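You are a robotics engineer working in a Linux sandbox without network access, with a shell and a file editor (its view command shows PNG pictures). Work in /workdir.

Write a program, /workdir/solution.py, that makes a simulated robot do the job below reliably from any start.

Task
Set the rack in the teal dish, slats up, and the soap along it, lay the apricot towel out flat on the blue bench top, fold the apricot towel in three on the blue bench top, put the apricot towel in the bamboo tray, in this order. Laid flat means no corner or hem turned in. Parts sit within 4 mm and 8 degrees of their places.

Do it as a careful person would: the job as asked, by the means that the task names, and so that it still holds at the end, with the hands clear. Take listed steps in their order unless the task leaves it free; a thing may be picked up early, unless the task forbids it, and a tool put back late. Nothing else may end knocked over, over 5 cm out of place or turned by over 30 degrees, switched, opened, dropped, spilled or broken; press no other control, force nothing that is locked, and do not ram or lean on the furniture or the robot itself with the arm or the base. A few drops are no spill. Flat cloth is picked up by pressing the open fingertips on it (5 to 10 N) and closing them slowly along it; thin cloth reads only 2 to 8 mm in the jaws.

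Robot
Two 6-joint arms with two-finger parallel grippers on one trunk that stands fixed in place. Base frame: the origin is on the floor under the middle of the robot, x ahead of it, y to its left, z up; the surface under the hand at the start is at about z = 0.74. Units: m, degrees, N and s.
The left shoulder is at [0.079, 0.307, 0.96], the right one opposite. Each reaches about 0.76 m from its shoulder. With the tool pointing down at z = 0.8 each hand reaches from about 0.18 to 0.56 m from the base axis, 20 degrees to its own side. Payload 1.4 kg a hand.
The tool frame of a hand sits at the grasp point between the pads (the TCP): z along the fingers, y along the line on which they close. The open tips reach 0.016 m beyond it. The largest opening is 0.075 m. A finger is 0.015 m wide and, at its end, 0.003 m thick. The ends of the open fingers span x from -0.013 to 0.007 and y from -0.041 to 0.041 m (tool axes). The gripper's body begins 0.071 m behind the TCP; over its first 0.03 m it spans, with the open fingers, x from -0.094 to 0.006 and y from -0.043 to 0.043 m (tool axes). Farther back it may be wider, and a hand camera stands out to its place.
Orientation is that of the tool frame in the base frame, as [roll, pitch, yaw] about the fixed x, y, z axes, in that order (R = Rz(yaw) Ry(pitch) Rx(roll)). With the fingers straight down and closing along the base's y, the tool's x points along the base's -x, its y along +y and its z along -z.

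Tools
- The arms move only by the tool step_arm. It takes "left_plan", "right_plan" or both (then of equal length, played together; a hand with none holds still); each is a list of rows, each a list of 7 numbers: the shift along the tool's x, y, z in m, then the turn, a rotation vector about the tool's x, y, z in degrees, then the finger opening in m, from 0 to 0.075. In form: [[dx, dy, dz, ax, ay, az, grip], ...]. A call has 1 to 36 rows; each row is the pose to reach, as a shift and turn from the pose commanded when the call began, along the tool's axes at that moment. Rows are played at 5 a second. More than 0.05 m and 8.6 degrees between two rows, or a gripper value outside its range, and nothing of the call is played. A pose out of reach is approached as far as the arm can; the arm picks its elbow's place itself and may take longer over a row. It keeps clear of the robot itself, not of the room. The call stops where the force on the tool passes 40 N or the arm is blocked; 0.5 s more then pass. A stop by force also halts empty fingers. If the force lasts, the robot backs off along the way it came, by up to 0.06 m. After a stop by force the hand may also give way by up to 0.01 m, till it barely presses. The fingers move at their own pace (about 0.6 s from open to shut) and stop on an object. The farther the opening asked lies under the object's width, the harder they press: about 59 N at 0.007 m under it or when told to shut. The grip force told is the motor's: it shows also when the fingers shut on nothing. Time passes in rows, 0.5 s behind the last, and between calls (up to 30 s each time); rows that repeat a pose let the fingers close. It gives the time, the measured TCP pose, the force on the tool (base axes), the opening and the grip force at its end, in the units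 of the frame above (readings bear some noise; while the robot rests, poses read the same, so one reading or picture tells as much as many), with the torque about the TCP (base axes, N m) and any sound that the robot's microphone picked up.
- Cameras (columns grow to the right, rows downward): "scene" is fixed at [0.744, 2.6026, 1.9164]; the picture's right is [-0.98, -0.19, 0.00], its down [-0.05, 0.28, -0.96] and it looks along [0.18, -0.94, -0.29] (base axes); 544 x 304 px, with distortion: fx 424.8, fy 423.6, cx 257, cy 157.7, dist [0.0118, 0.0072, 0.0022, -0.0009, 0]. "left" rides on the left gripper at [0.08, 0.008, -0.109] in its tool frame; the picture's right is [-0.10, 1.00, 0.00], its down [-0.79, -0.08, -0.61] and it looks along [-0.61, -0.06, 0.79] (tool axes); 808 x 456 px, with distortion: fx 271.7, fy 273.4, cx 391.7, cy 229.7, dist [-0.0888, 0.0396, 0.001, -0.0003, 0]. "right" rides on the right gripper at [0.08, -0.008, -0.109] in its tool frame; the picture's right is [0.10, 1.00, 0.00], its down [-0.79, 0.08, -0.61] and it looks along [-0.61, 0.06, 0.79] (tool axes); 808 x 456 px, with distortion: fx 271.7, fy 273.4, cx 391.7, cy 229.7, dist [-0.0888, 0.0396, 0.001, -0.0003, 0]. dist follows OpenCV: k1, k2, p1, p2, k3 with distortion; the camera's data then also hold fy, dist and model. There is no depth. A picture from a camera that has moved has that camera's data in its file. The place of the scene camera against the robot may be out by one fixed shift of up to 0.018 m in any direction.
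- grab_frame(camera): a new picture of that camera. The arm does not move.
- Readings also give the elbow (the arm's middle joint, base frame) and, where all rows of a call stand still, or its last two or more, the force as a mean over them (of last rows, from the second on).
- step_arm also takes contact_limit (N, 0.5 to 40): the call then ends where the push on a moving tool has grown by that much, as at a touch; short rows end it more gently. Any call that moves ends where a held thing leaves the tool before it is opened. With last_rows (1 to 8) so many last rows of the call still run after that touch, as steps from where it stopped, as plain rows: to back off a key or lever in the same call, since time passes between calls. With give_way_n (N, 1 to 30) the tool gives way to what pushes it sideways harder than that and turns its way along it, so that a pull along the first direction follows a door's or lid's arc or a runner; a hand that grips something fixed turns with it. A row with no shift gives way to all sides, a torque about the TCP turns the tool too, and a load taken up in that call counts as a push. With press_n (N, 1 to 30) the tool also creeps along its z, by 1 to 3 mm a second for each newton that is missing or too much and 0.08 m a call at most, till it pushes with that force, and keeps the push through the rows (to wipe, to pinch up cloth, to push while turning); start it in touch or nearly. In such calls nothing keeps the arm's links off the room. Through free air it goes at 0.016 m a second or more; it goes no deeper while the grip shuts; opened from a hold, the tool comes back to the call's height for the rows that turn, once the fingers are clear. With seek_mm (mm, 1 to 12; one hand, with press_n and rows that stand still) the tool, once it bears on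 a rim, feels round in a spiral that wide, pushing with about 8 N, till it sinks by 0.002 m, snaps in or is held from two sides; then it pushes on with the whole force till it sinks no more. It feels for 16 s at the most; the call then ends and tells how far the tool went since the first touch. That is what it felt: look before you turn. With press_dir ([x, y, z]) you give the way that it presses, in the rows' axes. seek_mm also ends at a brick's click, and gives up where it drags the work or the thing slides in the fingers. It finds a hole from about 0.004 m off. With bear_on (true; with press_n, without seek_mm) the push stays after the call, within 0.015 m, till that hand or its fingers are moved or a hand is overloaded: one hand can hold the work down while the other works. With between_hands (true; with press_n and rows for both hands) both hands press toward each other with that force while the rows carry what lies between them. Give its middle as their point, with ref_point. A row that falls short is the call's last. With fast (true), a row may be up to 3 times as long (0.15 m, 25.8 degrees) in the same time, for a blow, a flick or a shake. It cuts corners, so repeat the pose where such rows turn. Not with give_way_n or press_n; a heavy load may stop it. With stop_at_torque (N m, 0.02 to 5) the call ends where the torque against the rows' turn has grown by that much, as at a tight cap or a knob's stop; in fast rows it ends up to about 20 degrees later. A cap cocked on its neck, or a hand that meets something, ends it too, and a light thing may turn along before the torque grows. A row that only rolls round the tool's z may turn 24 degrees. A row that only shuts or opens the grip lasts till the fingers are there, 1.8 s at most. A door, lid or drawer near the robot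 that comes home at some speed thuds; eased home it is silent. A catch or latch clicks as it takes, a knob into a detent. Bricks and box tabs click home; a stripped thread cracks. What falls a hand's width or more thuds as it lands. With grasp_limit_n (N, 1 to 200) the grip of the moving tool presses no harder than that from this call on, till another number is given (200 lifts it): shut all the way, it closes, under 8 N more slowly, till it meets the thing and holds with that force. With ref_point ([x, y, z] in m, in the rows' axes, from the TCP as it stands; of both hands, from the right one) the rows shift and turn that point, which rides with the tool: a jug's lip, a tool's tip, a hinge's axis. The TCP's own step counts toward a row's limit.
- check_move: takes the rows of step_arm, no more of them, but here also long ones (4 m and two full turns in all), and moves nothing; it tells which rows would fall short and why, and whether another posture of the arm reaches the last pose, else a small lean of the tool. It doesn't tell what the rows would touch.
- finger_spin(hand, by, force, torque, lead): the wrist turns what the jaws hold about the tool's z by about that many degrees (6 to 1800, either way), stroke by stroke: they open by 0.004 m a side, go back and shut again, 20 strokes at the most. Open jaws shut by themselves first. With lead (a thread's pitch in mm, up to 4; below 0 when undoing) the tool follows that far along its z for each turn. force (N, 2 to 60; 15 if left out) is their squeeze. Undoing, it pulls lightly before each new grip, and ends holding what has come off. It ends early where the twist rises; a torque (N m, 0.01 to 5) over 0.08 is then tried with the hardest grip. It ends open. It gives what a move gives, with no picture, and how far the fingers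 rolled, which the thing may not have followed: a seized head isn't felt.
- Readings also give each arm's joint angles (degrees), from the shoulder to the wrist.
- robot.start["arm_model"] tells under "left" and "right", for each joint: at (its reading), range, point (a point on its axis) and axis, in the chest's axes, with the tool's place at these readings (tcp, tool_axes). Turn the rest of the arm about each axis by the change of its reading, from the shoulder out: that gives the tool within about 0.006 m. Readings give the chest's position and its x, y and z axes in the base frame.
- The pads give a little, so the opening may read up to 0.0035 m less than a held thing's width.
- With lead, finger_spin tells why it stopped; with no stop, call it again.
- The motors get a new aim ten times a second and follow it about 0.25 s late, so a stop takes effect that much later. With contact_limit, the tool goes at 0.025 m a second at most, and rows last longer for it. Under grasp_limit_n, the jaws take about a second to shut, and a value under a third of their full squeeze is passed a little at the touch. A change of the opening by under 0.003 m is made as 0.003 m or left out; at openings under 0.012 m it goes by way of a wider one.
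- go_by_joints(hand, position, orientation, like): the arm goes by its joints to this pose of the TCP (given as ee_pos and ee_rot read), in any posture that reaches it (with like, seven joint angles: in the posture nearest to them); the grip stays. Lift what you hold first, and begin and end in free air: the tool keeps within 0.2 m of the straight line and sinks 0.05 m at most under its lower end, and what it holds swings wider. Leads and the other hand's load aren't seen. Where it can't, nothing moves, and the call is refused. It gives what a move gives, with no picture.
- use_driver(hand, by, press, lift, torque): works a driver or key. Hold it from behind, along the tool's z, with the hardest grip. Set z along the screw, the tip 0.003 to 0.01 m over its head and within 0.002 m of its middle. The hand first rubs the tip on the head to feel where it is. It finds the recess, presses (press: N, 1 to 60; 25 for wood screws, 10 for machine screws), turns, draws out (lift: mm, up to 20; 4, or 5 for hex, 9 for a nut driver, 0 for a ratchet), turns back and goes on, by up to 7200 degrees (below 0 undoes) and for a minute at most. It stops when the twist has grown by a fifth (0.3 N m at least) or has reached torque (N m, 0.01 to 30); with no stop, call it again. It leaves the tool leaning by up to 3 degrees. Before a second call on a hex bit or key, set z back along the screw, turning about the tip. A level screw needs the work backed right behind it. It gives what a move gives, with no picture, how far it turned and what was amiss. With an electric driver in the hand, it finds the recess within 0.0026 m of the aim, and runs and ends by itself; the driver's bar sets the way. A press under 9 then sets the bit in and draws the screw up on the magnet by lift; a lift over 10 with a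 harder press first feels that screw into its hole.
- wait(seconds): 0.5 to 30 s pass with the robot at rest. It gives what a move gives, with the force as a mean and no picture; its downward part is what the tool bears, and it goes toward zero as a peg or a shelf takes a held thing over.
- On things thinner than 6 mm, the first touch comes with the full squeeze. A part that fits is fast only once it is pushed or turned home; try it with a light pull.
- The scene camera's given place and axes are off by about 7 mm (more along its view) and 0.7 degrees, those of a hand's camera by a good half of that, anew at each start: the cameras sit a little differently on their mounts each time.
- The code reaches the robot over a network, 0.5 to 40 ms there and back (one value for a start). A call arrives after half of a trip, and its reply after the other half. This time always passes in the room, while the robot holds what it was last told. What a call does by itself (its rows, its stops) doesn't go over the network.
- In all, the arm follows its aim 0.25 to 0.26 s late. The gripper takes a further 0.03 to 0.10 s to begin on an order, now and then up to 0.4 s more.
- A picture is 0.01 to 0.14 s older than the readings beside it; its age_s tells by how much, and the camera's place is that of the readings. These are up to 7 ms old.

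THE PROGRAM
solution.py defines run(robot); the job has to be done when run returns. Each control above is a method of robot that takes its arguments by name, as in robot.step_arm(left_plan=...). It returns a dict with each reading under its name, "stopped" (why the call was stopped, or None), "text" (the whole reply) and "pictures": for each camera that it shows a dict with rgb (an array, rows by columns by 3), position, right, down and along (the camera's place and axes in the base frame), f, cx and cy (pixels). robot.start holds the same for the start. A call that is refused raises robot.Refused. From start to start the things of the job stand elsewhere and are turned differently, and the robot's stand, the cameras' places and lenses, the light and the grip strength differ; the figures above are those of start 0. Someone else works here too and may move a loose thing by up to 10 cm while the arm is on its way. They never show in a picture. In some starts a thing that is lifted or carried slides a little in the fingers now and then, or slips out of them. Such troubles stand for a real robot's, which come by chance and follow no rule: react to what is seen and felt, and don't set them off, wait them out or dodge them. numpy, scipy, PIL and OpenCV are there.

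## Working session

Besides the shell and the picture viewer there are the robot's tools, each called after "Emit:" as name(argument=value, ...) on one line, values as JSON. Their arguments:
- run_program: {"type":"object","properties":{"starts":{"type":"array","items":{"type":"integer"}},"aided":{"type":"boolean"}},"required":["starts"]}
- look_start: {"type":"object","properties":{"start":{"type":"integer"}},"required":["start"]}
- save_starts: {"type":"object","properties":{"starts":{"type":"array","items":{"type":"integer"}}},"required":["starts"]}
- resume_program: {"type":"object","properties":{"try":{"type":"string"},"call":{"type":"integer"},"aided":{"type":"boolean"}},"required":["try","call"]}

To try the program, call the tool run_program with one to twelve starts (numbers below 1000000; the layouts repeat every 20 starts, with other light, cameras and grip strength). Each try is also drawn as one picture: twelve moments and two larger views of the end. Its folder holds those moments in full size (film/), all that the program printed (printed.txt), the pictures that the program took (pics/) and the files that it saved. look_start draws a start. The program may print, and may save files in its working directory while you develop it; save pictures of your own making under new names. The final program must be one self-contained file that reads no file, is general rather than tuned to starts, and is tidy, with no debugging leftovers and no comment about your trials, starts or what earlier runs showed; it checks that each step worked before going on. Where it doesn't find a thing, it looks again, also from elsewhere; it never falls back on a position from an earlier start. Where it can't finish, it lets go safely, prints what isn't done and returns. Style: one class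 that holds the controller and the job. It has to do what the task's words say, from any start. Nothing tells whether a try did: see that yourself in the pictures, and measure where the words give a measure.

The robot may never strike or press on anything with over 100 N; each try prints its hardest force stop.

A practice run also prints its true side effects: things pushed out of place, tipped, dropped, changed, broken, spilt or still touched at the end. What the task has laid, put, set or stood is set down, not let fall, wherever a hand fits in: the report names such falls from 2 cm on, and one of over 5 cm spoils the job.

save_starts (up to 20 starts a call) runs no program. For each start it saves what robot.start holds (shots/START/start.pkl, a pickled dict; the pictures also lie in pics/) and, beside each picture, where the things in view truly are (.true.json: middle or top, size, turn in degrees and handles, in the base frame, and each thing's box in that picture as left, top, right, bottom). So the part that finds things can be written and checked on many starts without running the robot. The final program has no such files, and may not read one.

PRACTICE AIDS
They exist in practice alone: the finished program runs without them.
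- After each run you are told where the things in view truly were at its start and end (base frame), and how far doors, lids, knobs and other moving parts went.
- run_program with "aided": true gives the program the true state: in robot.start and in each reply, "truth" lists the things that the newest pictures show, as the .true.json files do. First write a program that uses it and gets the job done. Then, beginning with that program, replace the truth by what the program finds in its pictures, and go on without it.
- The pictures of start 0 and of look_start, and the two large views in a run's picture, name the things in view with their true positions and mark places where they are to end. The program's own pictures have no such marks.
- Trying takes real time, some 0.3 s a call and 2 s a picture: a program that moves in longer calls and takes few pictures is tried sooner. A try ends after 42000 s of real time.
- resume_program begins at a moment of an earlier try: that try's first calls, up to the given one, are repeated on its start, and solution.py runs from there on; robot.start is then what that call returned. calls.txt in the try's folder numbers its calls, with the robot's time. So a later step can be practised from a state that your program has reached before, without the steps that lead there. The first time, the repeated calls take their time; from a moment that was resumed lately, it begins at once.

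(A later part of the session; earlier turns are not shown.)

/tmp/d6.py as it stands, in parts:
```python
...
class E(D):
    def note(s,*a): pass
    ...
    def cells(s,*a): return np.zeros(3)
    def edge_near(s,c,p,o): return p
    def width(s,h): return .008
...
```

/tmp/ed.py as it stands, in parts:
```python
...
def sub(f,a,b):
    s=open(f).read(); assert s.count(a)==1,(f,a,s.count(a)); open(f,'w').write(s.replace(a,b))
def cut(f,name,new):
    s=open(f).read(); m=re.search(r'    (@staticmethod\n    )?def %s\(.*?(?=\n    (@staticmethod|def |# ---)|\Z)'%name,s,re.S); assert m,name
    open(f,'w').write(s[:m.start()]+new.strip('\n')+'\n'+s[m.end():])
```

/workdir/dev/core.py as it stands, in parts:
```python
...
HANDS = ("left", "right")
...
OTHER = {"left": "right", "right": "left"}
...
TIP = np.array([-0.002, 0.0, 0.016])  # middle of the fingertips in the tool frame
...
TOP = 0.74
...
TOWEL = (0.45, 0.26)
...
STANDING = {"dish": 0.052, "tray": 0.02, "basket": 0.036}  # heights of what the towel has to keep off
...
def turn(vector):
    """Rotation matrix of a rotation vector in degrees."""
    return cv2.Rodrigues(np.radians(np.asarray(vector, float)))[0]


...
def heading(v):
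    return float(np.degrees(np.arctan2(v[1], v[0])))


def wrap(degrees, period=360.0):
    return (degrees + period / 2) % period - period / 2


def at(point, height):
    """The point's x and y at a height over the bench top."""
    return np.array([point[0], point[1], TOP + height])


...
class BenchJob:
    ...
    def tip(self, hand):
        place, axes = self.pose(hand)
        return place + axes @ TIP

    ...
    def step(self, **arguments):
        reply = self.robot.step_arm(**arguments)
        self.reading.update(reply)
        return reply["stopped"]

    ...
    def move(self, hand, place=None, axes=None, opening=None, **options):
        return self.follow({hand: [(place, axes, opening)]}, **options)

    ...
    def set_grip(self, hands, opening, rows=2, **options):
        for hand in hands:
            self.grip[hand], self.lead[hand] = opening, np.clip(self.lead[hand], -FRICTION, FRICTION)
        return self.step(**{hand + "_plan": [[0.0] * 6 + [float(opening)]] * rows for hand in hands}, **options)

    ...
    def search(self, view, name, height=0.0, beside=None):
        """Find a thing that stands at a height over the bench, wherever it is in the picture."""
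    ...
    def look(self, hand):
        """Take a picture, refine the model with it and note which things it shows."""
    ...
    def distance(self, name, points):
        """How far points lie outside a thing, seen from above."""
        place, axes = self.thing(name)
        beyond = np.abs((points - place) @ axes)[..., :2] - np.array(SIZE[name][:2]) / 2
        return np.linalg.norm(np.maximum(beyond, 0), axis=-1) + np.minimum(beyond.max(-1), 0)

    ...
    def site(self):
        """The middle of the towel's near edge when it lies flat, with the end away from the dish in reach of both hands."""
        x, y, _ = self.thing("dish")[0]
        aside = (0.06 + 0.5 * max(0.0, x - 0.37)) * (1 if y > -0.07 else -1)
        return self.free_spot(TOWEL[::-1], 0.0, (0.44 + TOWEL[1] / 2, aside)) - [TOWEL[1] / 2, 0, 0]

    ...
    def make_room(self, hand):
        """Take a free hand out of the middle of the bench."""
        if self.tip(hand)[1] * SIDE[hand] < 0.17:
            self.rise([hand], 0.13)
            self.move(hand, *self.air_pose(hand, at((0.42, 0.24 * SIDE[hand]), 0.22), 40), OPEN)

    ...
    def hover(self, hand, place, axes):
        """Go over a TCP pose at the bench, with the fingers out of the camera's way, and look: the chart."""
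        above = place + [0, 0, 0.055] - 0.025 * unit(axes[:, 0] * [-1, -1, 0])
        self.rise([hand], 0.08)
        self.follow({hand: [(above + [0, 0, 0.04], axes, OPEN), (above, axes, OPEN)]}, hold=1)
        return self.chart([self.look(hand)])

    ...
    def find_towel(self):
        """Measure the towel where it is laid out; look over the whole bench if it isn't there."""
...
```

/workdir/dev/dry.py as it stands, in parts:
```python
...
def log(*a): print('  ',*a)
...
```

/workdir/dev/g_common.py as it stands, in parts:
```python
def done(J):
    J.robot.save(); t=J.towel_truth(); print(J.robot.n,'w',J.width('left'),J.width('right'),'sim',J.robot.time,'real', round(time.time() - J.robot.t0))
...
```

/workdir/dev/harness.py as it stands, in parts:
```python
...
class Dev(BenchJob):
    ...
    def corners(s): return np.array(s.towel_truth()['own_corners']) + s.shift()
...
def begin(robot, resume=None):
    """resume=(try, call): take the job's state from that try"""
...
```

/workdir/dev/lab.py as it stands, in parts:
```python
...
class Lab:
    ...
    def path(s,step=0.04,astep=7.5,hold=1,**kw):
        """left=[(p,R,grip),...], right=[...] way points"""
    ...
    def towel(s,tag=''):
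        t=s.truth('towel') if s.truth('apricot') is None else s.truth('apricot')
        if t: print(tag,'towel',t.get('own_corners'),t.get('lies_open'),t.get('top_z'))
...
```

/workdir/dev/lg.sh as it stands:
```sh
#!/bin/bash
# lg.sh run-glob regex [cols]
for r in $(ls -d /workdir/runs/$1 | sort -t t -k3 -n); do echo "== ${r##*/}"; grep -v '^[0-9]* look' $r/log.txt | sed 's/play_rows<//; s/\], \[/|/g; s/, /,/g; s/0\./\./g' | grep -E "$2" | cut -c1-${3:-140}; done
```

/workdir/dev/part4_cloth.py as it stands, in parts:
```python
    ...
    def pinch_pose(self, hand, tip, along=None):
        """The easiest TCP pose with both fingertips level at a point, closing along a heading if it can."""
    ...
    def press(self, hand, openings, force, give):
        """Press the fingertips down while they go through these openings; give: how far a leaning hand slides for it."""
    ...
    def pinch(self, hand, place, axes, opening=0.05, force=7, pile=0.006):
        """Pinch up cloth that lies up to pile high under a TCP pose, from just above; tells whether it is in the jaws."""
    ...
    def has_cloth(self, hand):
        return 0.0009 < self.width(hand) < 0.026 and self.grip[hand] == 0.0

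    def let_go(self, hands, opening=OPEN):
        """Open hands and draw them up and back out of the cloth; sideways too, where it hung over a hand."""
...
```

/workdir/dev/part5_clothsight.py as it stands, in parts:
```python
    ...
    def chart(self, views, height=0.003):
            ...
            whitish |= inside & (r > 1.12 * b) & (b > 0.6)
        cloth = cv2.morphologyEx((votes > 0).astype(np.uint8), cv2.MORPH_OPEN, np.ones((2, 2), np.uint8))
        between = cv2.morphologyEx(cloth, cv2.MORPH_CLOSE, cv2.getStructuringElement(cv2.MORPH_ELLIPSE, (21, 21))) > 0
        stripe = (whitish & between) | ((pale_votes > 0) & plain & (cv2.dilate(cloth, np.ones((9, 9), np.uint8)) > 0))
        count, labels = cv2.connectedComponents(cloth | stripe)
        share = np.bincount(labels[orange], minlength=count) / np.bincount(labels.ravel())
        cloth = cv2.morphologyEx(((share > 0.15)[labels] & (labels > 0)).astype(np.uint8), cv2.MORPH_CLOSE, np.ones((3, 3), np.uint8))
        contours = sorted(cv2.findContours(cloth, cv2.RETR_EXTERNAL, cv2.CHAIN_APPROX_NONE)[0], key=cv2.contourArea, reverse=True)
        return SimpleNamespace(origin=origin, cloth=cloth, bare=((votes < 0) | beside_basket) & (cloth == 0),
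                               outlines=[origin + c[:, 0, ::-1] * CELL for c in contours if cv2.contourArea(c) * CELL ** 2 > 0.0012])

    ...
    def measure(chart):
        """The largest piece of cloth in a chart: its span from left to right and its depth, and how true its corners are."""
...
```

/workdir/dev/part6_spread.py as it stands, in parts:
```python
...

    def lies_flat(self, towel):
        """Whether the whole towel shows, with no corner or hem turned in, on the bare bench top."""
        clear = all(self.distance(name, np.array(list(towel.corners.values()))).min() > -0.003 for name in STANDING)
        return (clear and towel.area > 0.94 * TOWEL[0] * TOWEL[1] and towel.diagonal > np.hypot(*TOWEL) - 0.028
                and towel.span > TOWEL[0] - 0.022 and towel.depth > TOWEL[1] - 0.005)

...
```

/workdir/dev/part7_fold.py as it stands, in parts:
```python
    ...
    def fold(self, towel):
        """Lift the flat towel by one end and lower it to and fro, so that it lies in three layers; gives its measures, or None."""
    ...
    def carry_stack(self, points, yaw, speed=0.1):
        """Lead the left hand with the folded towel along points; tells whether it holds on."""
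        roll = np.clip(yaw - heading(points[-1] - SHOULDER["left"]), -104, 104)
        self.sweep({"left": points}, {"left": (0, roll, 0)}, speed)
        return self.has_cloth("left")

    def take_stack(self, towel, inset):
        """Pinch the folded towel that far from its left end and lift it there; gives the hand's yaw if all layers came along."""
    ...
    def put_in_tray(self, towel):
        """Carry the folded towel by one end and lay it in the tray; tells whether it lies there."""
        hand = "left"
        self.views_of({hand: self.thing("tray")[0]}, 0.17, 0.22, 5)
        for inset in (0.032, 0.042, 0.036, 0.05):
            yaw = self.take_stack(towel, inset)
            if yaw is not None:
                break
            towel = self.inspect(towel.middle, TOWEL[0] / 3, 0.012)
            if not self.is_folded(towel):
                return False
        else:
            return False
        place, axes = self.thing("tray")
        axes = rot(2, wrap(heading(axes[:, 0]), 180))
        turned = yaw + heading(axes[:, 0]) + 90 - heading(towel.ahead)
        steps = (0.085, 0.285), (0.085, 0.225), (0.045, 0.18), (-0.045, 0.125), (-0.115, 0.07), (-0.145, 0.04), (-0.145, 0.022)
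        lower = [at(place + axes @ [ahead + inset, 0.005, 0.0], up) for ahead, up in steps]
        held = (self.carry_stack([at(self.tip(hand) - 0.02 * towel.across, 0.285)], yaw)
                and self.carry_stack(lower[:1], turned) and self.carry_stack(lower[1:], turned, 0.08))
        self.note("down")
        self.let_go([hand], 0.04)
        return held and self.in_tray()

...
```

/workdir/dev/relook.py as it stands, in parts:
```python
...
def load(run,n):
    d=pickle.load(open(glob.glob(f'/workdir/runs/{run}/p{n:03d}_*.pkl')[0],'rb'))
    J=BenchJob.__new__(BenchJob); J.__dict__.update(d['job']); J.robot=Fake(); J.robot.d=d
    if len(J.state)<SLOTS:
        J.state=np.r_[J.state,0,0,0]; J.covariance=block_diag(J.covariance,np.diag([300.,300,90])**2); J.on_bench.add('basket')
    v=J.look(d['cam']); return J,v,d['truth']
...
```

```bash
cd /workdir; for s in 200 201 215 209 211; do echo == $s; grep -n -B14 -m1 "## stack" runs/035_start$s/log.txt | grep -v " look " | cut -c1-170; done; for r in 020_start111 026_start147 029_start147 030_start147 031_start147 034_start147; do echo == $r;  grep -n -B9 -m1 "## stack" runs/$r/log.txt | grep -v " look " | cut -c1-170; done
```

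```text
== 200
383-  ## inspect 307 mid [ 0.578 -0.033] yaw -15 span 0.288 depth 0.175 ext [0.191 0.294] area 0.0481 diag 0.307 flat False TRUE 0.41 top 35 diag 312 283 [[630, -192, 4],
384-  ## FOLD 307 519 True [0 1 7] 1 0 | [ 0  1 30] 1 0
385-308 523.7 play_rows<views_of<put_in_tray 19 L[0.321 0.416 0.222] w0.0749 F[2.3, 1.1, 0.6] 
387-310 527.2 play_rows<hover<take_stack 14 L[0.581 0.078 0.078] w0.0749 F[-3.0, 2.1, 0.8] 
389-312 528.8 play_rows<move<pinch 4 L[0.607 0.07  0.033] w0.0601 F[-7.7, 3.2, -0.7] 
390-313 530.9 press<pinch<take_stack<put_in_tray 8 L[0.607 0.068 0.013] w0.0601 F[2.4, -1.0, 3.6] 
391-314 533.2 press<pinch<take_stack<put_in_tray 9 L[0.614 0.061 0.012] w0.0109 F[-0.8, 1.1, 8.0] 
392-315 534.3 play_rows<move<pinch 3 L[0.602 0.066 0.016] w0.0106 F[3.6, -2.4, -0.8] 
393-316 537.2 play_rows<sweep<carry_stack<take_stack 12 L[ 0.576 -0.007  0.131] w0.0106 F[5.2, -2.9, 0.4] 
395:  ## stack 317 0.032 0.0106 0.0 LC76 [[637, -176, 3], [646, 25, 114], [515, 40, 114], [471, -100, 8]] 0.27
== 201
330-  ## inspect 260 mid [0.544 0.037] yaw 15 span 0.281 depth 0.157 ext [0.166 0.292] area 0.0421 diag 0.300 flat False TRUE 0.36 top 35 diag 303 279 [[503, -114, 3], [4
331-  ## FOLD 260 445 True [1 1 7] 0 0 | [ 1  0 30] -1 0
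332-261 449.6 play_rows<views_of<put_in_tray 20 L[0.289 0.455 0.221] w0.0749 F[0.9, 0.2, -0.1] 
334-263 452.9 play_rows<hover<take_stack 13 L[0.489 0.134 0.076] w0.0749 F[1.9, 0.0, 2.4] 
336-265 454.5 play_rows<move<pinch 4 L[0.516 0.141 0.034] w0.0598 F[-7.4, 1.6, -0.2] 
337-266 456.6 press<pinch<take_stack<put_in_tray 8 L[0.517 0.142 0.009] w0.0598 F[-2.1, 1.2, 1.5] 
338-267 464.5 press<pinch<take_stack<put_in_tray 9 L[0.521 0.135 0.002] w0.0101 F[4.5, -1.5, 11.9] 
339-268 465.6 play_rows<move<pinch 3 L[0.519 0.135 0.008] w0.0097 F[0.1, -0.6, 0.6] 
340-269 468.6 play_rows<sweep<carry_stack<take_stack 12 L[0.536 0.063 0.119] w0.0097 F[-3.4, 2.1, -1.7] 
342:  ## stack 270 0.032 0.0097 0.0 LC47 [[498, -95, 4], [458, 78, 121], [554, 107, 125], [636, -56, 3]] 0.23
== 215
292-  ## inspect 231 mid [0.56  0.067] yaw -12 span 0.286 depth 0.166 ext [0.172 0.293] area 0.0453 diag 0.301 flat False TRUE 0.4 top 33 diag 318 286 [[613, -88, 4], [67
293-  ## FOLD 231 370 True [-1  2  7] 1 0 | [ 0  1 30] 0 0
294-232 374.4 play_rows<views_of<put_in_tray 16 L[0.356 0.354 0.22 ] w0.0749 F[2.8, 0.5, 0.3] 
296-234 378.1 play_rows<move<make_room 15 R[ 0.422 -0.239  0.219] w0.0749 F[2.1, 1.4, 1.1] 
297-235 380.8 play_rows<hover<take_stack 11 L[0.56  0.182 0.075] w0.0749 F[0.2, -0.4, 1.5] 
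299-237 382.4 play_rows<move<pinch 4 L[0.581 0.173 0.033] w0.0601 F[-8.0, 2.7, -0.2] 
300-238 384.5 press<pinch<take_stack<put_in_tray 8 L[0.583 0.173 0.011] w0.0601 F[0.3, 1.0, 3.7] 
301-239 388.2 press<pinch<take_stack<put_in_tray 9 L[0.591 0.164 0.008] w0.0109 F[0.6, 0.1, 9.8] 
302-240 389.3 play_rows<move<pinch 3 L[0.584 0.166 0.014] w0.0109 F[-0.3, -0.8, 0.8] 
303-241 392.2 play_rows<sweep<carry_stack<take_stack 12 L[0.56 0.09 0.12] w0.0105 F[1.9, -0.7, -1.2] 
305:  ## stack 242 0.032 0.0105 0.0 LC69 [[618, -65, 5], [626, 116, 99], [498, 118, 137], [460, -7, 8]] 0.23
== 209
344-  ## inspect 270 mid [ 0.562 -0.025] yaw -14 span 0.278 depth 0.165 ext [0.172 0.284] area 0.0440 diag 0.307 flat False TRUE 0.38 top 39 diag 296 293 [[683, 78, 7], [
345-  ## FOLD 270 460 True [1 0 7] 0 0 | [ 1  0 30] 1 0
346-271 464.7 play_rows<views_of<put_in_tray 18 L[0.308 0.336 0.221] w0.0745 F[1.6, 0.2, 0.0] 
348-273 467.9 play_rows<hover<take_stack 13 L[0.563 0.085 0.075] w0.0745 F[1.0, 0.8, 1.1] 
350-275 469.5 play_rows<move<pinch 4 L[0.585 0.071 0.029] w0.0596 F[-6.1, 4.1, 0.0] 
351-276 471.6 press<pinch<take_stack<put_in_tray 8 L[0.584 0.071 0.009] w0.0596 F[-3.2, 2.2, 5.1] 
352-277 475.5 press<pinch<take_stack<put_in_tray 9 L[0.598 0.058 0.014] w0.0191 F[-3.2, 2.8, 1.3] stopped in row 7 (left hand): the held thing left the tool; the commande
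353-278 476.9 set_grip<press<pinch<take_stack 2 L[0.6   0.058 0.016] w0.0078 F[-3.9, 1.4, 0.9] 
354-279 478.0 play_rows<move<pinch 3 L[0.594 0.061 0.036] w0.0078 F[0.3, -0.8, -2.1] 
355-280 480.7 play_rows<sweep<carry_stack<take_stack 11 L[ 0.573 -0.015  0.135] w0.0078 F[5.0, -2.9, -0.1] 
357:  ## stack 281 0.032 0.0078 0.56 LD70 [[631, 84, 3], [610, -173, 3], [464, -104, 11], [519, 31, 115]] 0.3
== 211
454-  ## inspect 356 mid [0.622 0.041] yaw 13 span 0.283 depth 0.171 ext [0.179 0.287] area 0.0462 diag 0.307 flat False TRUE 0.39 top 34 diag 278 295 [[581, -78, 19], [5
455-  ## FOLD 356 610 True [0 1 7] 0 0 | [ 0 -2 30] 0 0
456-357 614.9 play_rows<views_of<put_in_tray 20 L[0.383 0.526 0.221] w0.0750 F[-0.9, 0.1, 0.3] 
458-359 618.6 play_rows<hover<take_stack 15 L[0.573 0.143 0.075] w0.0750 F[-3.7, 1.0, 0.3] 
460-361 620.2 play_rows<move<pinch 4 L[0.599 0.145 0.035] w0.0600 F[-5.5, 1.6, -0.3] 
461-362 622.4 press<pinch<take_stack<put_in_tray 8 L[0.6   0.145 0.013] w0.0600 F[0.2, -0.6, 2.4] 
462-363 627.2 press<pinch<take_stack<put_in_tray 9 L[0.616 0.136 0.008] w0.0081 F[0.9, -0.1, 10.1] 
463-364 628.4 play_rows<move<pinch 3 L[0.602 0.14  0.017] w0.0075 F[-6.5, 2.2, 1.5] 
464-365 631.3 play_rows<sweep<carry_stack<take_stack 12 L[0.609 0.069 0.107] w0.0072 F[4.0, -0.6, -0.2] 
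466:  ## stack 366 0.032 0.0072 0.67 LB79 [[579, -59, 20], [533, 78, 80], [650, 210, 5], [729, -43, 3]] 0.33
== 020_start111
146-121 210.3 play_rows<views_of<put_in_tray 9 L[0.439 0.566 0.248] w0.0750 F[-3.8, -3.5, -3.8] 
148-123 212.6 play_rows<park<take_stack 8 R[ 0.272 -0.402  0.223] w0.0750 F[0.4, -0.6, 1.2] 
149-124 216.8 play_rows<hover<take_stack 18 L[0.506 0.009 0.06 ] w0.0750 F[0.6, -0.6, 0.9] 
151-126 218.3 play_rows<move<pinch 3 L[0.5   0.038 0.021] w0.0500 F[1.7, -1.6, -1.4] 
152-127 220.4 press<pinch<take_stack<put_in_tray 8 L[0.506 0.035 0.007] w0.0500 F[-0.3, -0.2, 1.8] 
153-128 228.3 press<pinch<take_stack<put_in_tray 7 L[ 0.521  0.025 -0.001] w0.0051 F[-4.5, 1.4, 10.3] 
154-129 229.5 play_rows<move<pinch 3 L[0.514 0.03  0.003] w0.0050 F[1.6, -0.6, 0.0] 
155:  ## stack 129 LD103 [[606, 80, 19], [628, 122, 24], [736, -3, 40], [573, -55, 10]] 0.35
== 026_start147
43-193 359.1 play_rows<views_of<put_in_tray 10 L[0.443 0.433 0.25 ] w0.0749 F[1.0, 1.0, 0.1] 
45-195 361.5 play_rows<move<make_room 8 R[ 0.417 -0.244  0.219] w0.0746 F[1.6, 0.8, 1.2] 
46-196 364.4 play_rows<hover<take_stack 12 L[0.573 0.147 0.084] w0.0749 F[-0.1, 0.6, 1.7] 
48-198 366.0 play_rows<move<pinch 4 L[0.596 0.148 0.034] w0.0601 F[-4.8, 0.7, 1.1] 
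49-199 368.1 press<pinch<take_stack<put_in_tray 8 L[0.595 0.148 0.009] w0.0601 F[-0.4, 0.7, 1.4] 
50-200 380.4 press<pinch<take_stack<put_in_tray 9 L[0.611 0.133 0.004] w0.0069 F[0.8, -0.8, 10.4] 
51-201 381.5 play_rows<move<pinch 3 L[0.605 0.138 0.009] w0.0066 F[2.3, -0.8, 1.8] 
52:  ## stack 201 0.0066 LC34 [[504, -63, 3], [522, 162, 5], [635, 154, 12], [633, 57, 7]] 0.23
== 029_start147
35-  ## inspect 186 mid [0.637 0.044] yaw -1 span 0.434 depth 0.267 ext [0.279 0.45 ] area 0.1111 diag 0.497 flat True TRUE 0.97 top 14 diag 503 509 [[491, -175, 8], [750
36-187 334.0 play_rows<views_of<put_in_tray 18 L[0.445 0.428 0.249] w0.0749 F[0.3, -0.7, -1.3] 
38-189 336.6 play_rows<hover<take_stack 10 L[0.618 0.25  0.084] w0.0749 F[2.7, -0.2, 0.5] 
40-191 338.1 play_rows<move<pinch 4 L[0.643 0.248 0.039] w0.0601 F[-2.4, 0.7, -0.5] 
41-192 340.3 press<pinch<take_stack<put_in_tray 8 L[0.64  0.249 0.008] w0.0601 F[4.9, -0.5, 2.9] 
42-193 347.4 press<pinch<take_stack<put_in_tray 9 L[0.657 0.245 0.002] w0.0043 F[-6.7, -0.1, 10.5] 
43-194 348.5 play_rows<move<pinch 3 L[0.647 0.246 0.006] w0.0043 F[-2.1, 0.6, 1.8] 
44:  ## stack 194 0.0043 LC104 [[492, -175, 7], [756, -180, 3], [749, 265, 3], [518, 269, 3]] 0.96
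== 030_start147
66-FOLDED True
67-215 370.9 play_rows<views_of<put_in_tray 18 L[0.448 0.43  0.251] w0.0749 F[-0.6, -0.2, -0.5] 
69-217 374.0 play_rows<hover<take_stack 12 L[0.524 0.137 0.083] w0.0749 F[-0.2, 0.1, 0.0] 
71-219 375.6 play_rows<move<pinch 4 L[0.547 0.144 0.038] w0.0601 F[-6.0, 0.9, -0.2] 
72-220 377.7 press<pinch<take_stack<put_in_tray 8 L[0.55  0.144 0.013] w0.0601 F[0.2, -0.8, 1.2] 
73-221 380.8 press<pinch<take_stack<put_in_tray 9 L[0.557 0.137 0.006] w0.0073 F[1.0, -0.6, 8.2] 
74-222 381.9 play_rows<move<pinch 3 L[0.547 0.141 0.013] w0.0069 F[2.0, -0.6, -1.1] 
75:  ## stack 222 0.0069 LD62 [[479, 142, 33], [522, -105, 22], [680, -66, 3], [592, 184, 5]] 0.36
== 031_start147
63-FOLDED True
64-203 371.7 play_rows<views_of<put_in_tray 18 L[0.383 0.407 0.22 ] w0.0746 F[2.4, 0.7, 0.5] 
66-205 374.6 play_rows<hover<take_stack 11 L[0.522 0.148 0.082] w0.0746 F[0.0, 0.6, 1.5] 
68-207 376.2 play_rows<move<pinch 4 L[0.547 0.15  0.037] w0.0597 F[-7.2, 1.4, 1.1] 
69-208 378.5 press<pinch<take_stack<put_in_tray 8 L[0.55  0.149 0.01 ] w0.0597 F[4.7, -1.6, 0.1] 
70-209 381.4 press<pinch<take_stack<put_in_tray 9 L[0.556 0.141 0.007] w0.0132 F[1.4, -1.3, 1.8] stopped in row 8 (left hand): the held thing left the tool; the commanded
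71-210 382.6 play_rows<move<pinch 3 L[0.553 0.142 0.033] w0.0046 F[-0.4, 0.4, -1.9] 
72:  ## stack 210 0.0046 LD71 [[455, 136, 35], [527, -100, 24], [650, -80, 3], [605, 181, 3]] 0.35
== 034_start147
69-207 376.3 play_rows<hover<take_stack 12 L[0.519 0.115 0.077] w0.0749 F[1.2, -0.2, 0.9] 
71-209 377.9 play_rows<move<pinch 4 L[0.546 0.12  0.034] w0.0601 F[-2.2, -0.3, -0.1] 
72-210 380.1 press<pinch<take_stack<put_in_tray 8 L[0.546 0.119 0.008] w0.0601 F[2.0, -1.8, 1.6] 
73-211 384.1 press<pinch<take_stack<put_in_tray 9 L[0.549 0.112 0.003] w0.0112 F[-4.0, 2.4, 8.0] 
74-212 385.2 play_rows<move<pinch 3 L[0.545 0.113 0.016] w0.0112 F[-4.3, 2.1, 1.1] 
75-213 388.1 play_rows<sweep<carry_stack<take_stack 12 L[0.559 0.041 0.116] w0.0109 F[0.7, -0.6, -0.1] 
77:  ## stack 214 0.032 0.0109 0.0 LD64 [[487, 65, 115], [535, -79, 21], [658, -75, 3], [603, 86, 103]] 0.22
```

```bash
cd /workdir; cat > /tmp/s1.py <<'E'
import re,ast,glob,numpy as np
for r in sorted(glob.glob('runs/035*/log.txt')+glob.glob('runs/03[0134]*/log.txt')):
    L=open(r).read().splitlines()
    for i,l in enumerate(L):
        if '## inspect ' in l and 'mid' in l:
            m=re.search(r'mid \[\s*(\S+)\s+(\S+)\s*\] yaw (\S+) span (\S+) depth (\S+).*TRUE (\S+).*?(\[\[.*?\]\])',l)
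            if float(m[5])>.2 or float(m[4])>.31 or float(m[4])<.25: continue
            K=np.array(ast.literal_eval(m[7]),float); mid=np.array([float(m[1]),float(m[2])])*1e3; y=np.radians(float(m[3]))
            a=np.array([np.cos(y),np.sin(y)]); b=np.array([-a[1],a[0]])
            print(r[5:17],l.split()[2],m[3],m[4],m[5],m[6],[( int((k[:2]-mid)@a),int((k[:2]-mid)@b),int(k[2])) for k in K], [x[:40] for x in L[i:i+25] if '## stack' in x][:1])
E
python3 /tmp/s1.py; cat dev/part3_parts.py | sed -n 1,60p >/dev/null
```

```text
030_start147 214 14 0.281 0.168 0.38 [(-57, 124, 30), (-86, -124, 21), (74, -130, 3), (75, 134, 3)] ['  ## stack 222 0.0069 LD62 [[479, 142, 3']
031_start147 202 6 0.282 0.152 0.35 [(-79, 111, 32), (-49, -134, 23), (71, -128, 3), (60, 136, 3)] ['  ## stack 210 0.0046 LD71 [[455, 136, 3']
033_start147 204 15 0.290 0.175 0.41 [(-94, 135, 28), (-95, -103, 3), (68, -139, 3), (86, 123, 3)] []
034_start147 204 14 0.278 0.155 0.35 [(-56, 131, 27), (-60, -108, 19), (59, -131, 3), (74, 130, 3)] ['  ## stack 214 0.032 0.0109 0.0 LD64 [[4']
035_start200 307 -15 0.288 0.175 0.41 [(91, -140, 4), (93, 120, 17), (-84, 118, 11), (-78, -104, 14)] ['  ## stack 317 0.032 0.0106 0.0 LC76 [[6']
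035_start201 260 15 0.281 0.157 0.36 [(-78, -135, 3), (-80, 105, 3), (66, 131, 5), (68, -131, 3)] ['  ## stack 270 0.032 0.0097 0.0 LC47 [[4']
035_start202 217 -17 0.310 0.174 0.43 [(86, -153, 3), (93, 111, 9), (-63, 154, 8), (-88, -75, 22)] []
035_start202 223 -18 0.307 0.175 0.43 [(85, -152, 3), (87, 112, 9), (-70, 152, 8), (-91, -77, 22)] []
035_start205 249 -5 0.308 0.158 0.21 [(-59, -192, 4), (85, -113, 4), (20, 6, 3), (3, -48, 3)] []
035_start205 286 -3 0.306 0.156 0.21 [(-60, -187, 4), (87, -112, 4), (26, 9, 3), (7, -45, 3)] []
035_start205 322 -1 0.299 0.154 0.21 [(-63, -182, 4), (85, -112, 4), (29, 11, 3), (8, -42, 3)] []
035_start209 270 -14 0.278 0.165 0.38 [(92, 129, 7), (86, -135, 3), (-74, -116, 10), (-55, 121, 23)] ['  ## stack 281 0.032 0.0078 0.56 LD70 [[']
035_start209 290 -17 0.273 0.164 0.37 [(85, 128, 5), (82, -134, 3), (-76, -112, 11), (-61, 130, 7)] ['  ## stack 299 0.042 0.011 0.0 LD59 [[66']
035_start211 356 13 0.283 0.171 0.39 [(-66, -106, 19), (-84, 112, 20), (70, 135, 3), (84, -128, 3)] ['  ## stack 366 0.032 0.0072 0.67 LB79 [[']
035_start211 375 11 0.276 0.173 0.39 [(-60, -112, 20), (-88, 93, 11), (62, 137, 3), (89, -125, 3)] ['  ## stack 384 0.042 0.0087 0.67 LB68 [[']
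035_start211 393 10 0.276 0.171 0.38 [(-62, -112, 20), (-83, 78, 14), (56, 138, 3), (88, -125, 3)] ['  ## stack 402 0.036 0.0063 0.89 LB69 [[']
035_start211 411 9 0.277 0.171 0.38 [(-62, -111, 20), (-73, 74, 19), (57, 136, 3), (88, -122, 3)] ['  ## stack 420 0.05 0.0075 0.78 LB70 [[5']
035_start211 429 14 0.276 0.173 0.38 [(-60, -111, 22), (-77, 73, 17), (61, 137, 3), (89, -125, 3)] []
035_start215 231 -12 0.286 0.166 0.4 [(84, -140, 4), (89, 124, 6), (-81, 131, 13), (-81, -105, 5)] ['  ## stack 242 0.032 0.0105 0.0 LC69 [[6']
```

```bash
cd /workdir/dev; cat ed.py; mkdir -p old36 && cp part*.py old36/; python3 - <<'E'
from ed import *
cut('part4_cloth.py','press','''    def press(self, hand, openings, force, slide):
        """Press the fingertips down while they go through these openings and slide by a shift along the bench."""
        axes = self.pose(hand)[1]
        plan = [[float(v) for v in (*(axes.T @ slide * (i + 1) / len(openings)), 0, 0, 0, opening)] for i, opening in enumerate(openings)]
        if self.step(**{hand + "_plan": plan}, press_n=force, press_dir=[float(v) for v in -axes[2]], grasp_limit_n=200):
            self.set_grip([hand], openings[-1])
        self.grip[hand], self.lead[hand] = float(openings[-1]), np.zeros(6)
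''')
cut('part4_cloth.py','pinch','''    def pinch(self, hand, place, axes, opening=0.05, force=7, pile=0.006, slide=0.0):
        """Pinch up cloth that lies up to pile high under a TCP pose, from just above; tells whether it is in the jaws."""
        self.move(hand, place + [0, 0, pile + 0.004], axes, opening, pace=0.015)
        back = axes[:, 2] * [-1, -1, 0]  # a leaning hand gives the other way as it presses
        for attempt in range(3):
            before = self.tip(hand)[2]
            self.press(hand, [opening] * 8, force, back * (0.0 if attempt else 0.01))
            if self.tip(hand)[2] < max(TOP + min(pile, 0.016) + 0.004, before - 0.003 if attempt else 0.0):
                break
        if self.tip(hand)[2] > TOP + pile + 0.006:
            return False
        self.press(hand, [*np.arange(opening - 0.006, 0.0115, -0.006), 0.0], force, 0.02 * back + slide)
        self.move(hand, self.pose(hand)[0] + [0, 0, 0.035], pace=0.015)
        return self.has_cloth(hand)
''')
cut('part7_fold.py','take_stack','''    def take_stack(self, towel, inset, lean=11, opening=0.07, slide=0.02):
        """Pinch the folded towel that far from its left end and lift it there; gives the hand's yaw if all layers came along.

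        The hand leans, so that the outer finger stands on the bench and sweeps up the lowest layer too.
        """
        hand, end = "left", towel.middle + towel.across * towel.span / 2
        pose = self.pinch_pose(hand, end - inset * towel.across, heading(towel.across))
        self.make_room(OTHER[hand])
        end = pose and self.edge_near(self.hover(hand, pose[0] + [0, 0, 0.02], pose[1]), end, towel.across)
        pose = None if end is None else self.pinch_pose(hand, end - inset * towel.across, heading(towel.across))
        if pose is None:
            return None
        axes = turn(-lean * towel.ahead) @ pose[1]
        place = end - inset * towel.across - axes @ TIP
        if self.pinch(hand, place, axes, opening, 9, 0.03, -slide * towel.across) and self.width(hand) > 0.006:
            start, yaw = self.tip(hand), wrap(heading(pose[1][:, 1]) - 90)
            self.carry_stack([at(start, 0.05), at(start - 0.08 * towel.across, 0.135)], yaw)
            chart = self.chart([self.look(hand)])
            spots = [end - i * towel.across + j * towel.ahead for i in (0.025, 0.035, 0.045) for j in np.arange(0.0, 0.06, 0.01)]
            self.note("stack", inset, self.width(hand), self.cells(chart, chart.cloth, spots).mean().round(2))
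            if self.cells(chart, chart.cloth, spots).mean() < 0.4 and self.has_cloth(hand):
                return yaw
            self.carry_stack([at(start, 0.04), at(start, 0.02)], yaw)
        self.note("thin", inset, self.width(hand))
        self.let_go([hand], 0.04)
        return None
''')
sub('part7_fold.py','for inset in (0.032, 0.042, 0.036, 0.05):','for inset in (0.03, 0.026, 0.03, 0.026):')
E
grep -n "self.press(" part*.py; cat > /tmp/m.py <<'E'
def main(J):
    J.let_go(HANDS,0.05); J.note('flat'); STANDING["rack"]=0.0; site=J.site(); J.site=site.copy
    t=J.find_towel()
    f=J.fold(t); log('FOLDED',f is not None, J.robot.n)
    if f is None: return
    pickle.dump(f,open('folded.pkl','wb'))
    log('TRAY',J.put_in_tray(f))
def run(robot):
    J = begin(robot,('021_start147',160))
    for k in ('FOLD','ROLL','END','LIMIT','ROUNDS'): J.__dict__.pop(k,None)
    J.SNAP={k:['left'] for k in ('down',)}; J.clamp=dict.fromkeys(HANDS); J.hold=dict.fromkeys(HANDS,'flat')
    try: main(J)
    except Exception: print(traceback.format_exc()[-600:])
    done(J)
E
cat g_common.py /tmp/m.py > m.py; ./build.sh m.py; export PYTHONPATH=$PYTHONPATH:.; cat /tmp/d6.py; python3 /tmp/d6.py 2>&1 | tail -20
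```

```text
import re
def sub(f,a,b):
    s=open(f).read(); assert s.count(a)==1,(f,a,s.count(a)); open(f,'w').write(s.replace(a,b))
def cut(f,name,new):
    s=open(f).read(); m=re.search(r'    (@staticmethod\n    )?def %s\(.*?(?=\n    (@staticmethod|def |# ---)|\Z)'%name,s,re.S); assert m,name
    open(f,'w').write(s[:m.start()]+new.strip('\n')+'\n'+s[m.end():])
part4_cloth.py:79:            self.press(hand, [opening] * 8, force, back * (0.0 if attempt else 0.01))
part4_cloth.py:84:        self.press(hand, [*np.arange(opening - 0.006, 0.0115, -0.006), 0.0], force, 0.02 * back + slide)
import sys; sys.path.insert(0,'/tmp')
from dry import *
class E(D):
    def note(s,*a): pass
    def chart(s,v,h=0): return SimpleNamespace(cloth=None)
    def cells(s,*a): return np.zeros(3)
    def edge_near(s,c,p,o): return p
    def width(s,h): return .008
    def measure(s,c): return None
    def part_seen(s,v,n): return s.place_of(n)
for s in [int(a) for a in sys.argv[1:]] or range(20):
    J,T=layout(s,E); site=J.site(); side=-1 if site[1]>0 else 1
    stack=J.free_spot((TOWEL[0]/3+.02,TOWEL[1]+.02),-15*side,(.56,-.02*side)); a=rot(2,-15*side)
    print('layout',s,stack[:2],J.thing('tray')[0][:2],round(wrap(heading(J.thing('tray')[1][:,0]),180)))
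    J.put_in_tray(SimpleNamespace(middle=stack,ahead=a[:,0],across=a[:,1],span=.282)); J.check_parts(); J.park(HANDS)
layout 0 [ 0.57 -0.03] [0.472 0.482] -2
layout 1 [0.56 0.03] [0.433 0.551] -4
layout 2 [ 0.56 -0.02] [0.37  0.478] 5
layout 3 [0.56 0.02] [0.423 0.463] -4
layout 4 [ 0.56 -0.02] [0.419 0.403] -5
layout 5 [0.585 0.07 ] [0.528 0.512] -7
layout 6 [0.56 0.02] [0.435 0.388] 1
layout 7 [0.57 0.02] [0.542 0.451] 0
layout 8 [ 0.585 -0.02 ] [0.53  0.359] 4
layout 9 [ 0.56 -0.02] [0.474 0.36 ] -8
layout 10 [0.56 0.02] [0.465 0.474] 2
layout 11 [0.62 0.05] [0.532 0.622] 1
layout 12 [0.56 0.02] [0.426 0.503] 5
layout 13 [0.62 0.03] [0.511 0.501] 1
layout 14 [0.56 0.03] [0.379 0.476] -5
layout 15 [0.56 0.09] [0.523 0.386] 4
layout 16 [0.605 0.04 ] [0.515 0.531] -3
layout 17 [0.56 0.02] [0.472 0.47 ] -6
layout 18 [0.56 0.02] [0.477 0.397] -5
layout 19 [0.62 0.02] [0.535 0.554] 4
```

```bash
cd /workdir/dev; ls -lt /tmp/*.py | head -12; cat /tmp/f1.py; cat /tmp/f2.py 2>/dev/null; cat /tmp/f3.py 2>/dev/null
```

```text
-rw-r--r-- 1 agent agent   618 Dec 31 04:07 /tmp/m.py
-rw-r--r-- 1 agent agent   795 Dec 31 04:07 /tmp/s1.py
-rw-r--r-- 1 agent agent  4099 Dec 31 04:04 /tmp/p.py
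-rw-r--r-- 1 agent agent  1729 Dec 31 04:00 /tmp/c4.py
-rw-r--r-- 1 agent agent  1631 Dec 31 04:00 /tmp/c3.py
-rw-r--r-- 1 agent agent  1186 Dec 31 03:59 /tmp/e9.py
-rw-r--r-- 1 agent agent   869 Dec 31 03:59 /tmp/e8.py
-rw-r--r-- 1 agent agent   591 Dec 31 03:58 /tmp/e7.py
-rw-r--r-- 1 agent agent   412 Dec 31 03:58 /tmp/e6.py
-rw-r--r-- 1 agent agent   718 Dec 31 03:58 /tmp/f3.py
-rw-r--r-- 1 agent agent   729 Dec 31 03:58 /tmp/f2.py
-rw-r--r-- 1 agent agent   863 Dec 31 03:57 /tmp/f1.py
from relook import *
import re,os
from multiprocessing import Pool
def one(a):
    run,n=a; vs=[]
    for k in range(n-5,n+1):
        if glob.glob(f'/workdir/runs/{run}/p{k:03d}_[lr]*.pkl'): J,v,T=load(run,k); vs.append(v)
    t=T['apricot towel']; K=np.array(t['own_corners'])+np.r_[J.thing('dish')[0][:2]-T['teal soap dish']['centre'][:2],0]
    return dict(run=run,n=n,chart=J.chart(vs),parts=[J.chart([v]) for v in vs],t=t,K=K,state=J.state,cams=[v.place for v in vs])
if __name__=='__main__':
    jobs=[]
    for g in sys.argv[2:]:
      for d in sorted(glob.glob('/workdir/runs/'+g)):
        for l in open(d+'/log.txt'):
            m=re.search(r'## inspect (\d+) .*TRUE (\S+)',l)
            if m and float(m.group(2))>.8: jobs.append((os.path.basename(d),int(m.group(1))))
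    pickle.dump(Pool(2).map(one,jobs),open(sys.argv[1],'wb')); print(len(jobs))
from relook import *
J=BenchJob.__new__(BenchJob)
for d in sorted(pickle.load(open('/tmp/flat.pkl','rb')),key=lambda d:d['t']['lies_open']):
    if len(d['parts'])<4 or d['run'][:3] in ('030','031','032','033','034'): continue
    w=J.measure(d['chart']); out=[]
    for p in d['parts']:
        row=[]
        for s in (-.19,-.12,-.04,.04,.12,.19):
            e=J.edge_near(p,w.middle+w.across*s+w.ahead*.13,w.ahead); row.append(np.nan if e is None else (e-w.middle)@w.ahead*1e3)
        out.append(row)
    o=np.array(out); np.set_printoptions(precision=0)
    print(d['run'][9:],d['n'],d['t']['lies_open'],'top',int((d['t']['top_z']-TOP)*1e3),'L',o[0]-o[2],'R',o[1]-o[3])
print([ (c-np.r_[w.middle])*1e3 for c in d['cams']])
from relook import *
J=BenchJob.__new__(BenchJob)
g=(np.indices((41,41)).reshape(2,-1).T-20)*CELL; g=g[np.linalg.norm(g,axis=1)<.035]
for d in sorted(pickle.load(open('/tmp/flat.pkl','rb')),key=lambda d:d['t']['lies_open']):
    if d['run'][:3] in ('030','031','032','033','034'): continue
    w=J.measure(d['chart']); c=d['chart']; K=d['K']
    sh=[J.cells(c,c.cloth,p[:2]+g).mean() for p in w.corners.values()]
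    nm=['%s%d/z%d'%('ABCD'[i],np.linalg.norm(K[i,:2]-p[:2])*1e3,(K[i,2]-TOP)*1e3) for p in w.corners.values() for i in [np.linalg.norm(K-p,axis=1).argmin()]]
    print(d['run'][9:],d['n'],len(d['parts']),d['t']['lies_open'],'top',int((d['t']['top_z']-TOP)*1e3),(np.array(sh)*100).round().astype(int),*nm)
```

```bash
cd /workdir/dev; export PYTHONPATH=$PYTHONPATH:.; python3 - <<'E'
from ed import *
sub('part5_clothsight.py','return SimpleNamespace(origin=origin, cloth=cloth,','return SimpleNamespace(views=views, origin=origin, cloth=cloth,')
cut('part6_spread.py','lies_flat','''    def curl(self, towel):
        """By how much a part of the towel's far edge stands up, as inspect's views from behind and from the sides differ on it."""
        charts = [self.chart([view]) for view in towel.chart.views]
        gains = []
        for aside in (-0.19, -0.12, -0.04, 0.04, 0.12, 0.19):
            mark = towel.middle + aside * towel.across + TOWEL[1] / 2 * towel.ahead
            ends = [self.edge_near(chart, mark, towel.ahead) for chart in charts]
            pairs = [(a - b) @ towel.ahead for a, b in zip(ends[:2], ends[2:]) if a is not None and b is not None]
            gains += [np.mean(pairs)] if pairs else []
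        return max(gains) - np.median(gains) if gains else 0.0

    def lies_flat(self, towel):
        """Whether the whole towel shows, with no corner or hem turned in, on the bare bench top."""
        clear = all(self.distance(name, np.array(list(towel.corners.values()))).min() > -0.003 for name in STANDING)
        return (clear and towel.area > 0.94 * TOWEL[0] * TOWEL[1] and towel.diagonal > np.hypot(*TOWEL) - 0.028
                and towel.span > TOWEL[0] - 0.03 and towel.depth > TOWEL[1] - 0.005 and self.curl(towel) < 0.007)
''')
E
./build.sh m.py; cat > /tmp/f4.py <<'E'
from relook import *
import re,os
from multiprocessing import Pool
def one(a):
    run,n=a; vs=[]
    for k in range(n-5,n+1):
        if glob.glob(f'/workdir/runs/{run}/p{k:03d}_[lr]*.pkl'): J,v,T=load(run,k); vs.append(v)
    t=T['apricot towel']; w=J.measure(J.chart(vs[-4:]))
    return (t['lies_open'],run[9:],n,len(vs),'top',int((t['top_z']-TOP)*1e3),'area %.4f diag %.3f span %.3f depth %.3f curl %.4f'%(w.area,w.diagonal,w.span,w.depth,J.curl(w)),bool(J.lies_flat(w)))
if __name__=='__main__':
    jobs=[]
    for g in sys.argv[1:]:
      for d in sorted(glob.glob('/workdir/runs/'+g)):
        for l in open(d+'/log.txt'):
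            m=re.search(r'## inspect (\d+) .*TRUE (\S+)',l)
            if m and float(m.group(2))>.85: jobs.append((os.path.basename(d),int(m.group(1))))
    for r in sorted(Pool(2).map(one,jobs)): print(*r)
E
time python3 /tmp/f4.py '035*' '034*'
```

```text
0.89 213 384 4 top 26 area 0.1061 diag 0.457 span 0.405 depth 0.277 curl 0.0130 False
0.92 211 233 4 top 31 area 0.1093 diag 0.485 span 0.434 depth 0.263 curl 0.0140 False
0.95 215 192 4 top 23 area 0.1137 diag 0.509 span 0.445 depth 0.264 curl 0.0110 False
0.97 147 168 4 top 14 area 0.1212 diag 0.512 span 0.440 depth 0.362 curl 0.0010 True
0.97 201 226 4 top 13 area 0.1159 diag 0.505 span 0.435 depth 0.273 curl 0.0020 True
0.97 216 298 4 top 13 area 0.1143 diag 0.499 span 0.437 depth 0.267 curl 0.0010 True
0.98 200 265 4 top 17 area 0.1155 diag 0.499 span 0.437 depth 0.279 curl 0.0030 True
0.98 202 182 4 top 13 area 0.1156 diag 0.505 span 0.434 depth 0.281 curl 0.0025 True
0.98 204 253 4 top 12 area 0.1170 diag 0.505 span 0.435 depth 0.283 curl 0.0042 True
0.98 209 235 4 top 11 area 0.1151 diag 0.499 span 0.431 depth 0.271 curl 0.0010 True
0.98 210 324 4 top 9 area 0.1159 diag 0.505 span 0.436 depth 0.281 curl 0.0005 True
0.98 213 317 4 top 12 area 0.1146 diag 0.499 span 0.440 depth 0.276 curl 0.0025 True
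0.99 211 310 4 top 9 area 0.1168 diag 0.507 span 0.446 depth 0.266 curl 0.0010 True
0.99 216 334 4 top 22 area 0.1166 diag 0.499 span 0.445 depth 0.268 curl 0.0040 True
real	0m30.706s
user	0m57.104s
sys	0m1.779s
```

Emit:
resume_program(try="021_start147", call=160, aided=true)

```text
start 147: the program ran to its end; ended at 415 s after 66 calls; force stops 0; side effects: none; picture: runs/036_start147/film.png
truly, at the start (base frame, m): teal soap dish middle [0.423, -0.034, 0.748], turned -88.0 degrees; slatted soap rack middle [0.422, -0.153, 0.751], turned 151.0 degrees; lavender guest soap middle [0.438, 0.134, 0.752], turned 132.0 degrees; apricot towel middle [0.521, -0.329, 0.76], its own corners [[0.439, -0.226, 0.769], [0.42, -0.405, 0.747], [0.593, -0.435, 0.782], [0.622, -0.247, 0.747]], 31% lying open; blue bench top top [0.678, 0.12, 0.74], turned -90.0 degrees; guest tray top [0.542, 0.451, 0.745], turned -90.0 degrees; towel basket middle [0.523, -0.33, 0.757], turned -96.0 degrees
truly, at the end (base frame, m): teal soap dish middle [0.423, -0.034, 0.748], turned -88.0 degrees; slatted soap rack middle [0.406, -0.153, 0.751], turned 147.0 degrees; lavender guest soap middle [0.438, 0.134, 0.752], turned 132.0 degrees; apricot towel middle [0.539, 0.44, 0.756], its own corners [[0.409, 0.373, 0.753], [0.668, 0.375, 0.776], [0.629, 0.479, 0.748], [0.424, 0.513, 0.748]], 35% lying open; blue bench top top [0.678, 0.12, 0.74], turned -90.0 degrees; guest tray top [0.542, 0.451, 0.745], turned -90.0 degrees; bamboo tray middle [0.542, 0.451, 0.75], turned -90.0 degrees; towel basket middle [0.522, -0.333, 0.757], turned -96.0 degrees
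226 w 0.0749 0.0749 sim 414.7 real 1039
```

```bash
cd /workdir/dev; ./lg.sh '036*' '##|press|FOLD|TRAY|carry' 200 | tail -32
```

```text
  ## again []
173 315.4 press<pinch<take_corner<take_end 8 L[ .523 -.16   .004] w.0459 F[-.1,-1.7,4.7] 
174 317.6 press<pinch<take_corner<take_end 6 L[ .523 -.16   .004] w.0059 F[3.5,-3.8,4.9] 
  ## corners [([.735,-.204],121,.1,'B7')]
  ## corners [([.725,-.206],121,.1,'B8')]
  ## corners [([.705,-.217],120,.1,'B8')]
  ## again [([.711,-.214],121,.1,'B13')]
186 33.1 press<pinch<take_corner<take_end 8 R[ .703 -.191  .008] w.0455 F[.7,.4,4.2] 
187 332.3 press<pinch<take_corner<take_end 6 R[ .703 -.184  .008] w.0056 F[2.9,.7,5.4] 
  ## end 188 .11 [.58 .02 .74] LA27 RB9 [[454,-134,21|686,-194,4|768,210,3|506,245,3]] .95
  ## stroke 189 LA29 RB9 [[463,-113,103|697,-167,96|761,194,3|500,228,3]] box [[459,-124|705,-163|761,194|500,228]] top 123 .87
  ## stroke 190 LA27 RB7 [[478,-8,272|697,-119,269|765,126,3|510,176,3]] box [[473,-21|705,-117|765,126|510,176]] top 292 .56
  ## stroke 191 LA25 RB5 [[493,73,426|663,-106,434|642,-135,26|483,56,24]] box [[483,56|642,-136|672,-108|500,77]] top 447 .11
  ## stroke 192 LA22 RB4 [[572,137,468|626,-100,488|624,-139,83|584,116,67]] box [[562,136|621,-139|624,-139|587,136]] top 497 .09
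  ## stroke 193 LA19 RB4 [[613,147,442|666,-87,460|661,-120,54|630,132,40]] box [[603,145|658,-119|673,-108|628,146]] top 468 .09
  ## stroke 194 LA28 RB7 [[483,128,324|535,-111,313|664,-93,3|604,164,4]] box [[483,128|541,-126|664,-93|604,164]] top 338 .36
  ## stroke 195 LA22 RB10 [[611,166,172|667,-73,157|664,-93,3|604,164,4]] box [[476,121|539,-129|677,-79|620,166]] top 186 .35
  ## stroke 196 LA29 RB12 [[494,140,36|546,-105,20|664,-93,3|605,164,3]] box [[476,121|538,-129|664,-93|605,164]] top 50 .35
  ## stroke 198 [[478,136,30|518,-114,3|662,-95,3|605,164,3]] box [[478,136|535,-128|670,-83|605,164]] top 46 .36
  ## inspect0 201 mid [.568 .02 ] yaw 17 span .277 depth .167 ext [.18  .281] area .0432 diag .287 flat False TRUE .36 top 46 diag 296 291 [[478,135,30|518,-115,3|662,-96,3|605,163,3]] 
  ## inspect 204 mid [.568 .017] yaw 15 span .279 depth .159 ext [.167 .286] area .0421 diag .291 flat False TRUE .36 top 46 diag 296 291 [[478,135,30|518,-115,3|662,-96,3|605,163,3]] 
FOLDED True 204
210 382.6 press<pinch<take_stack<put_in_tray 8 L[.537 .128 .004] w.0700 F[.4,-.5,1.3] 
211 385.7 press<pinch<take_stack<put_in_tray 10 L[.552 .107 .005] w.0099 F[-4.4,1.9,7.7] 
213 389.7 sweep<carry_stack<take_stack 12 L[.557 .033 .117] w.0096 F[.5,.2,.3] 
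  ## stack 214 .03 .0096 .0 LD66 [[478,32,124|514,-103,3|657,-82,3|596,84,134]] .22
215 393.2 sweep<carry_stack<put_in_tray 13 L[.556 .015 .273] w.0092 F[5.6,-3.0,2.0] 
216 399.3 sweep<carry_stack<put_in_tray 28 L[.656 .454 .27 ] w.0092 F[-5.3,-1.2,-1.9] 
217 405.2 sweep<carry_stack<put_in_tray 27 L[.45  .459 .023] w.0089 F[-1.7,-.8,2.0] 
  ## down 217 LD47 [[442,383,73|672,383,36|633,487,8|429,499,8]] box [[429,499|442,383|674,380|666,525]] top 74 .31
  ## inspect 226 mid [.547 .455] yaw 2 span .155 depth .286 ext [.291 .158] area .0416 diag .307 flat False TRUE .35 top 37 diag 244 281 [[413,381,13|672,383,36|633,487,8|428,521,8]] 
TRAY True
```

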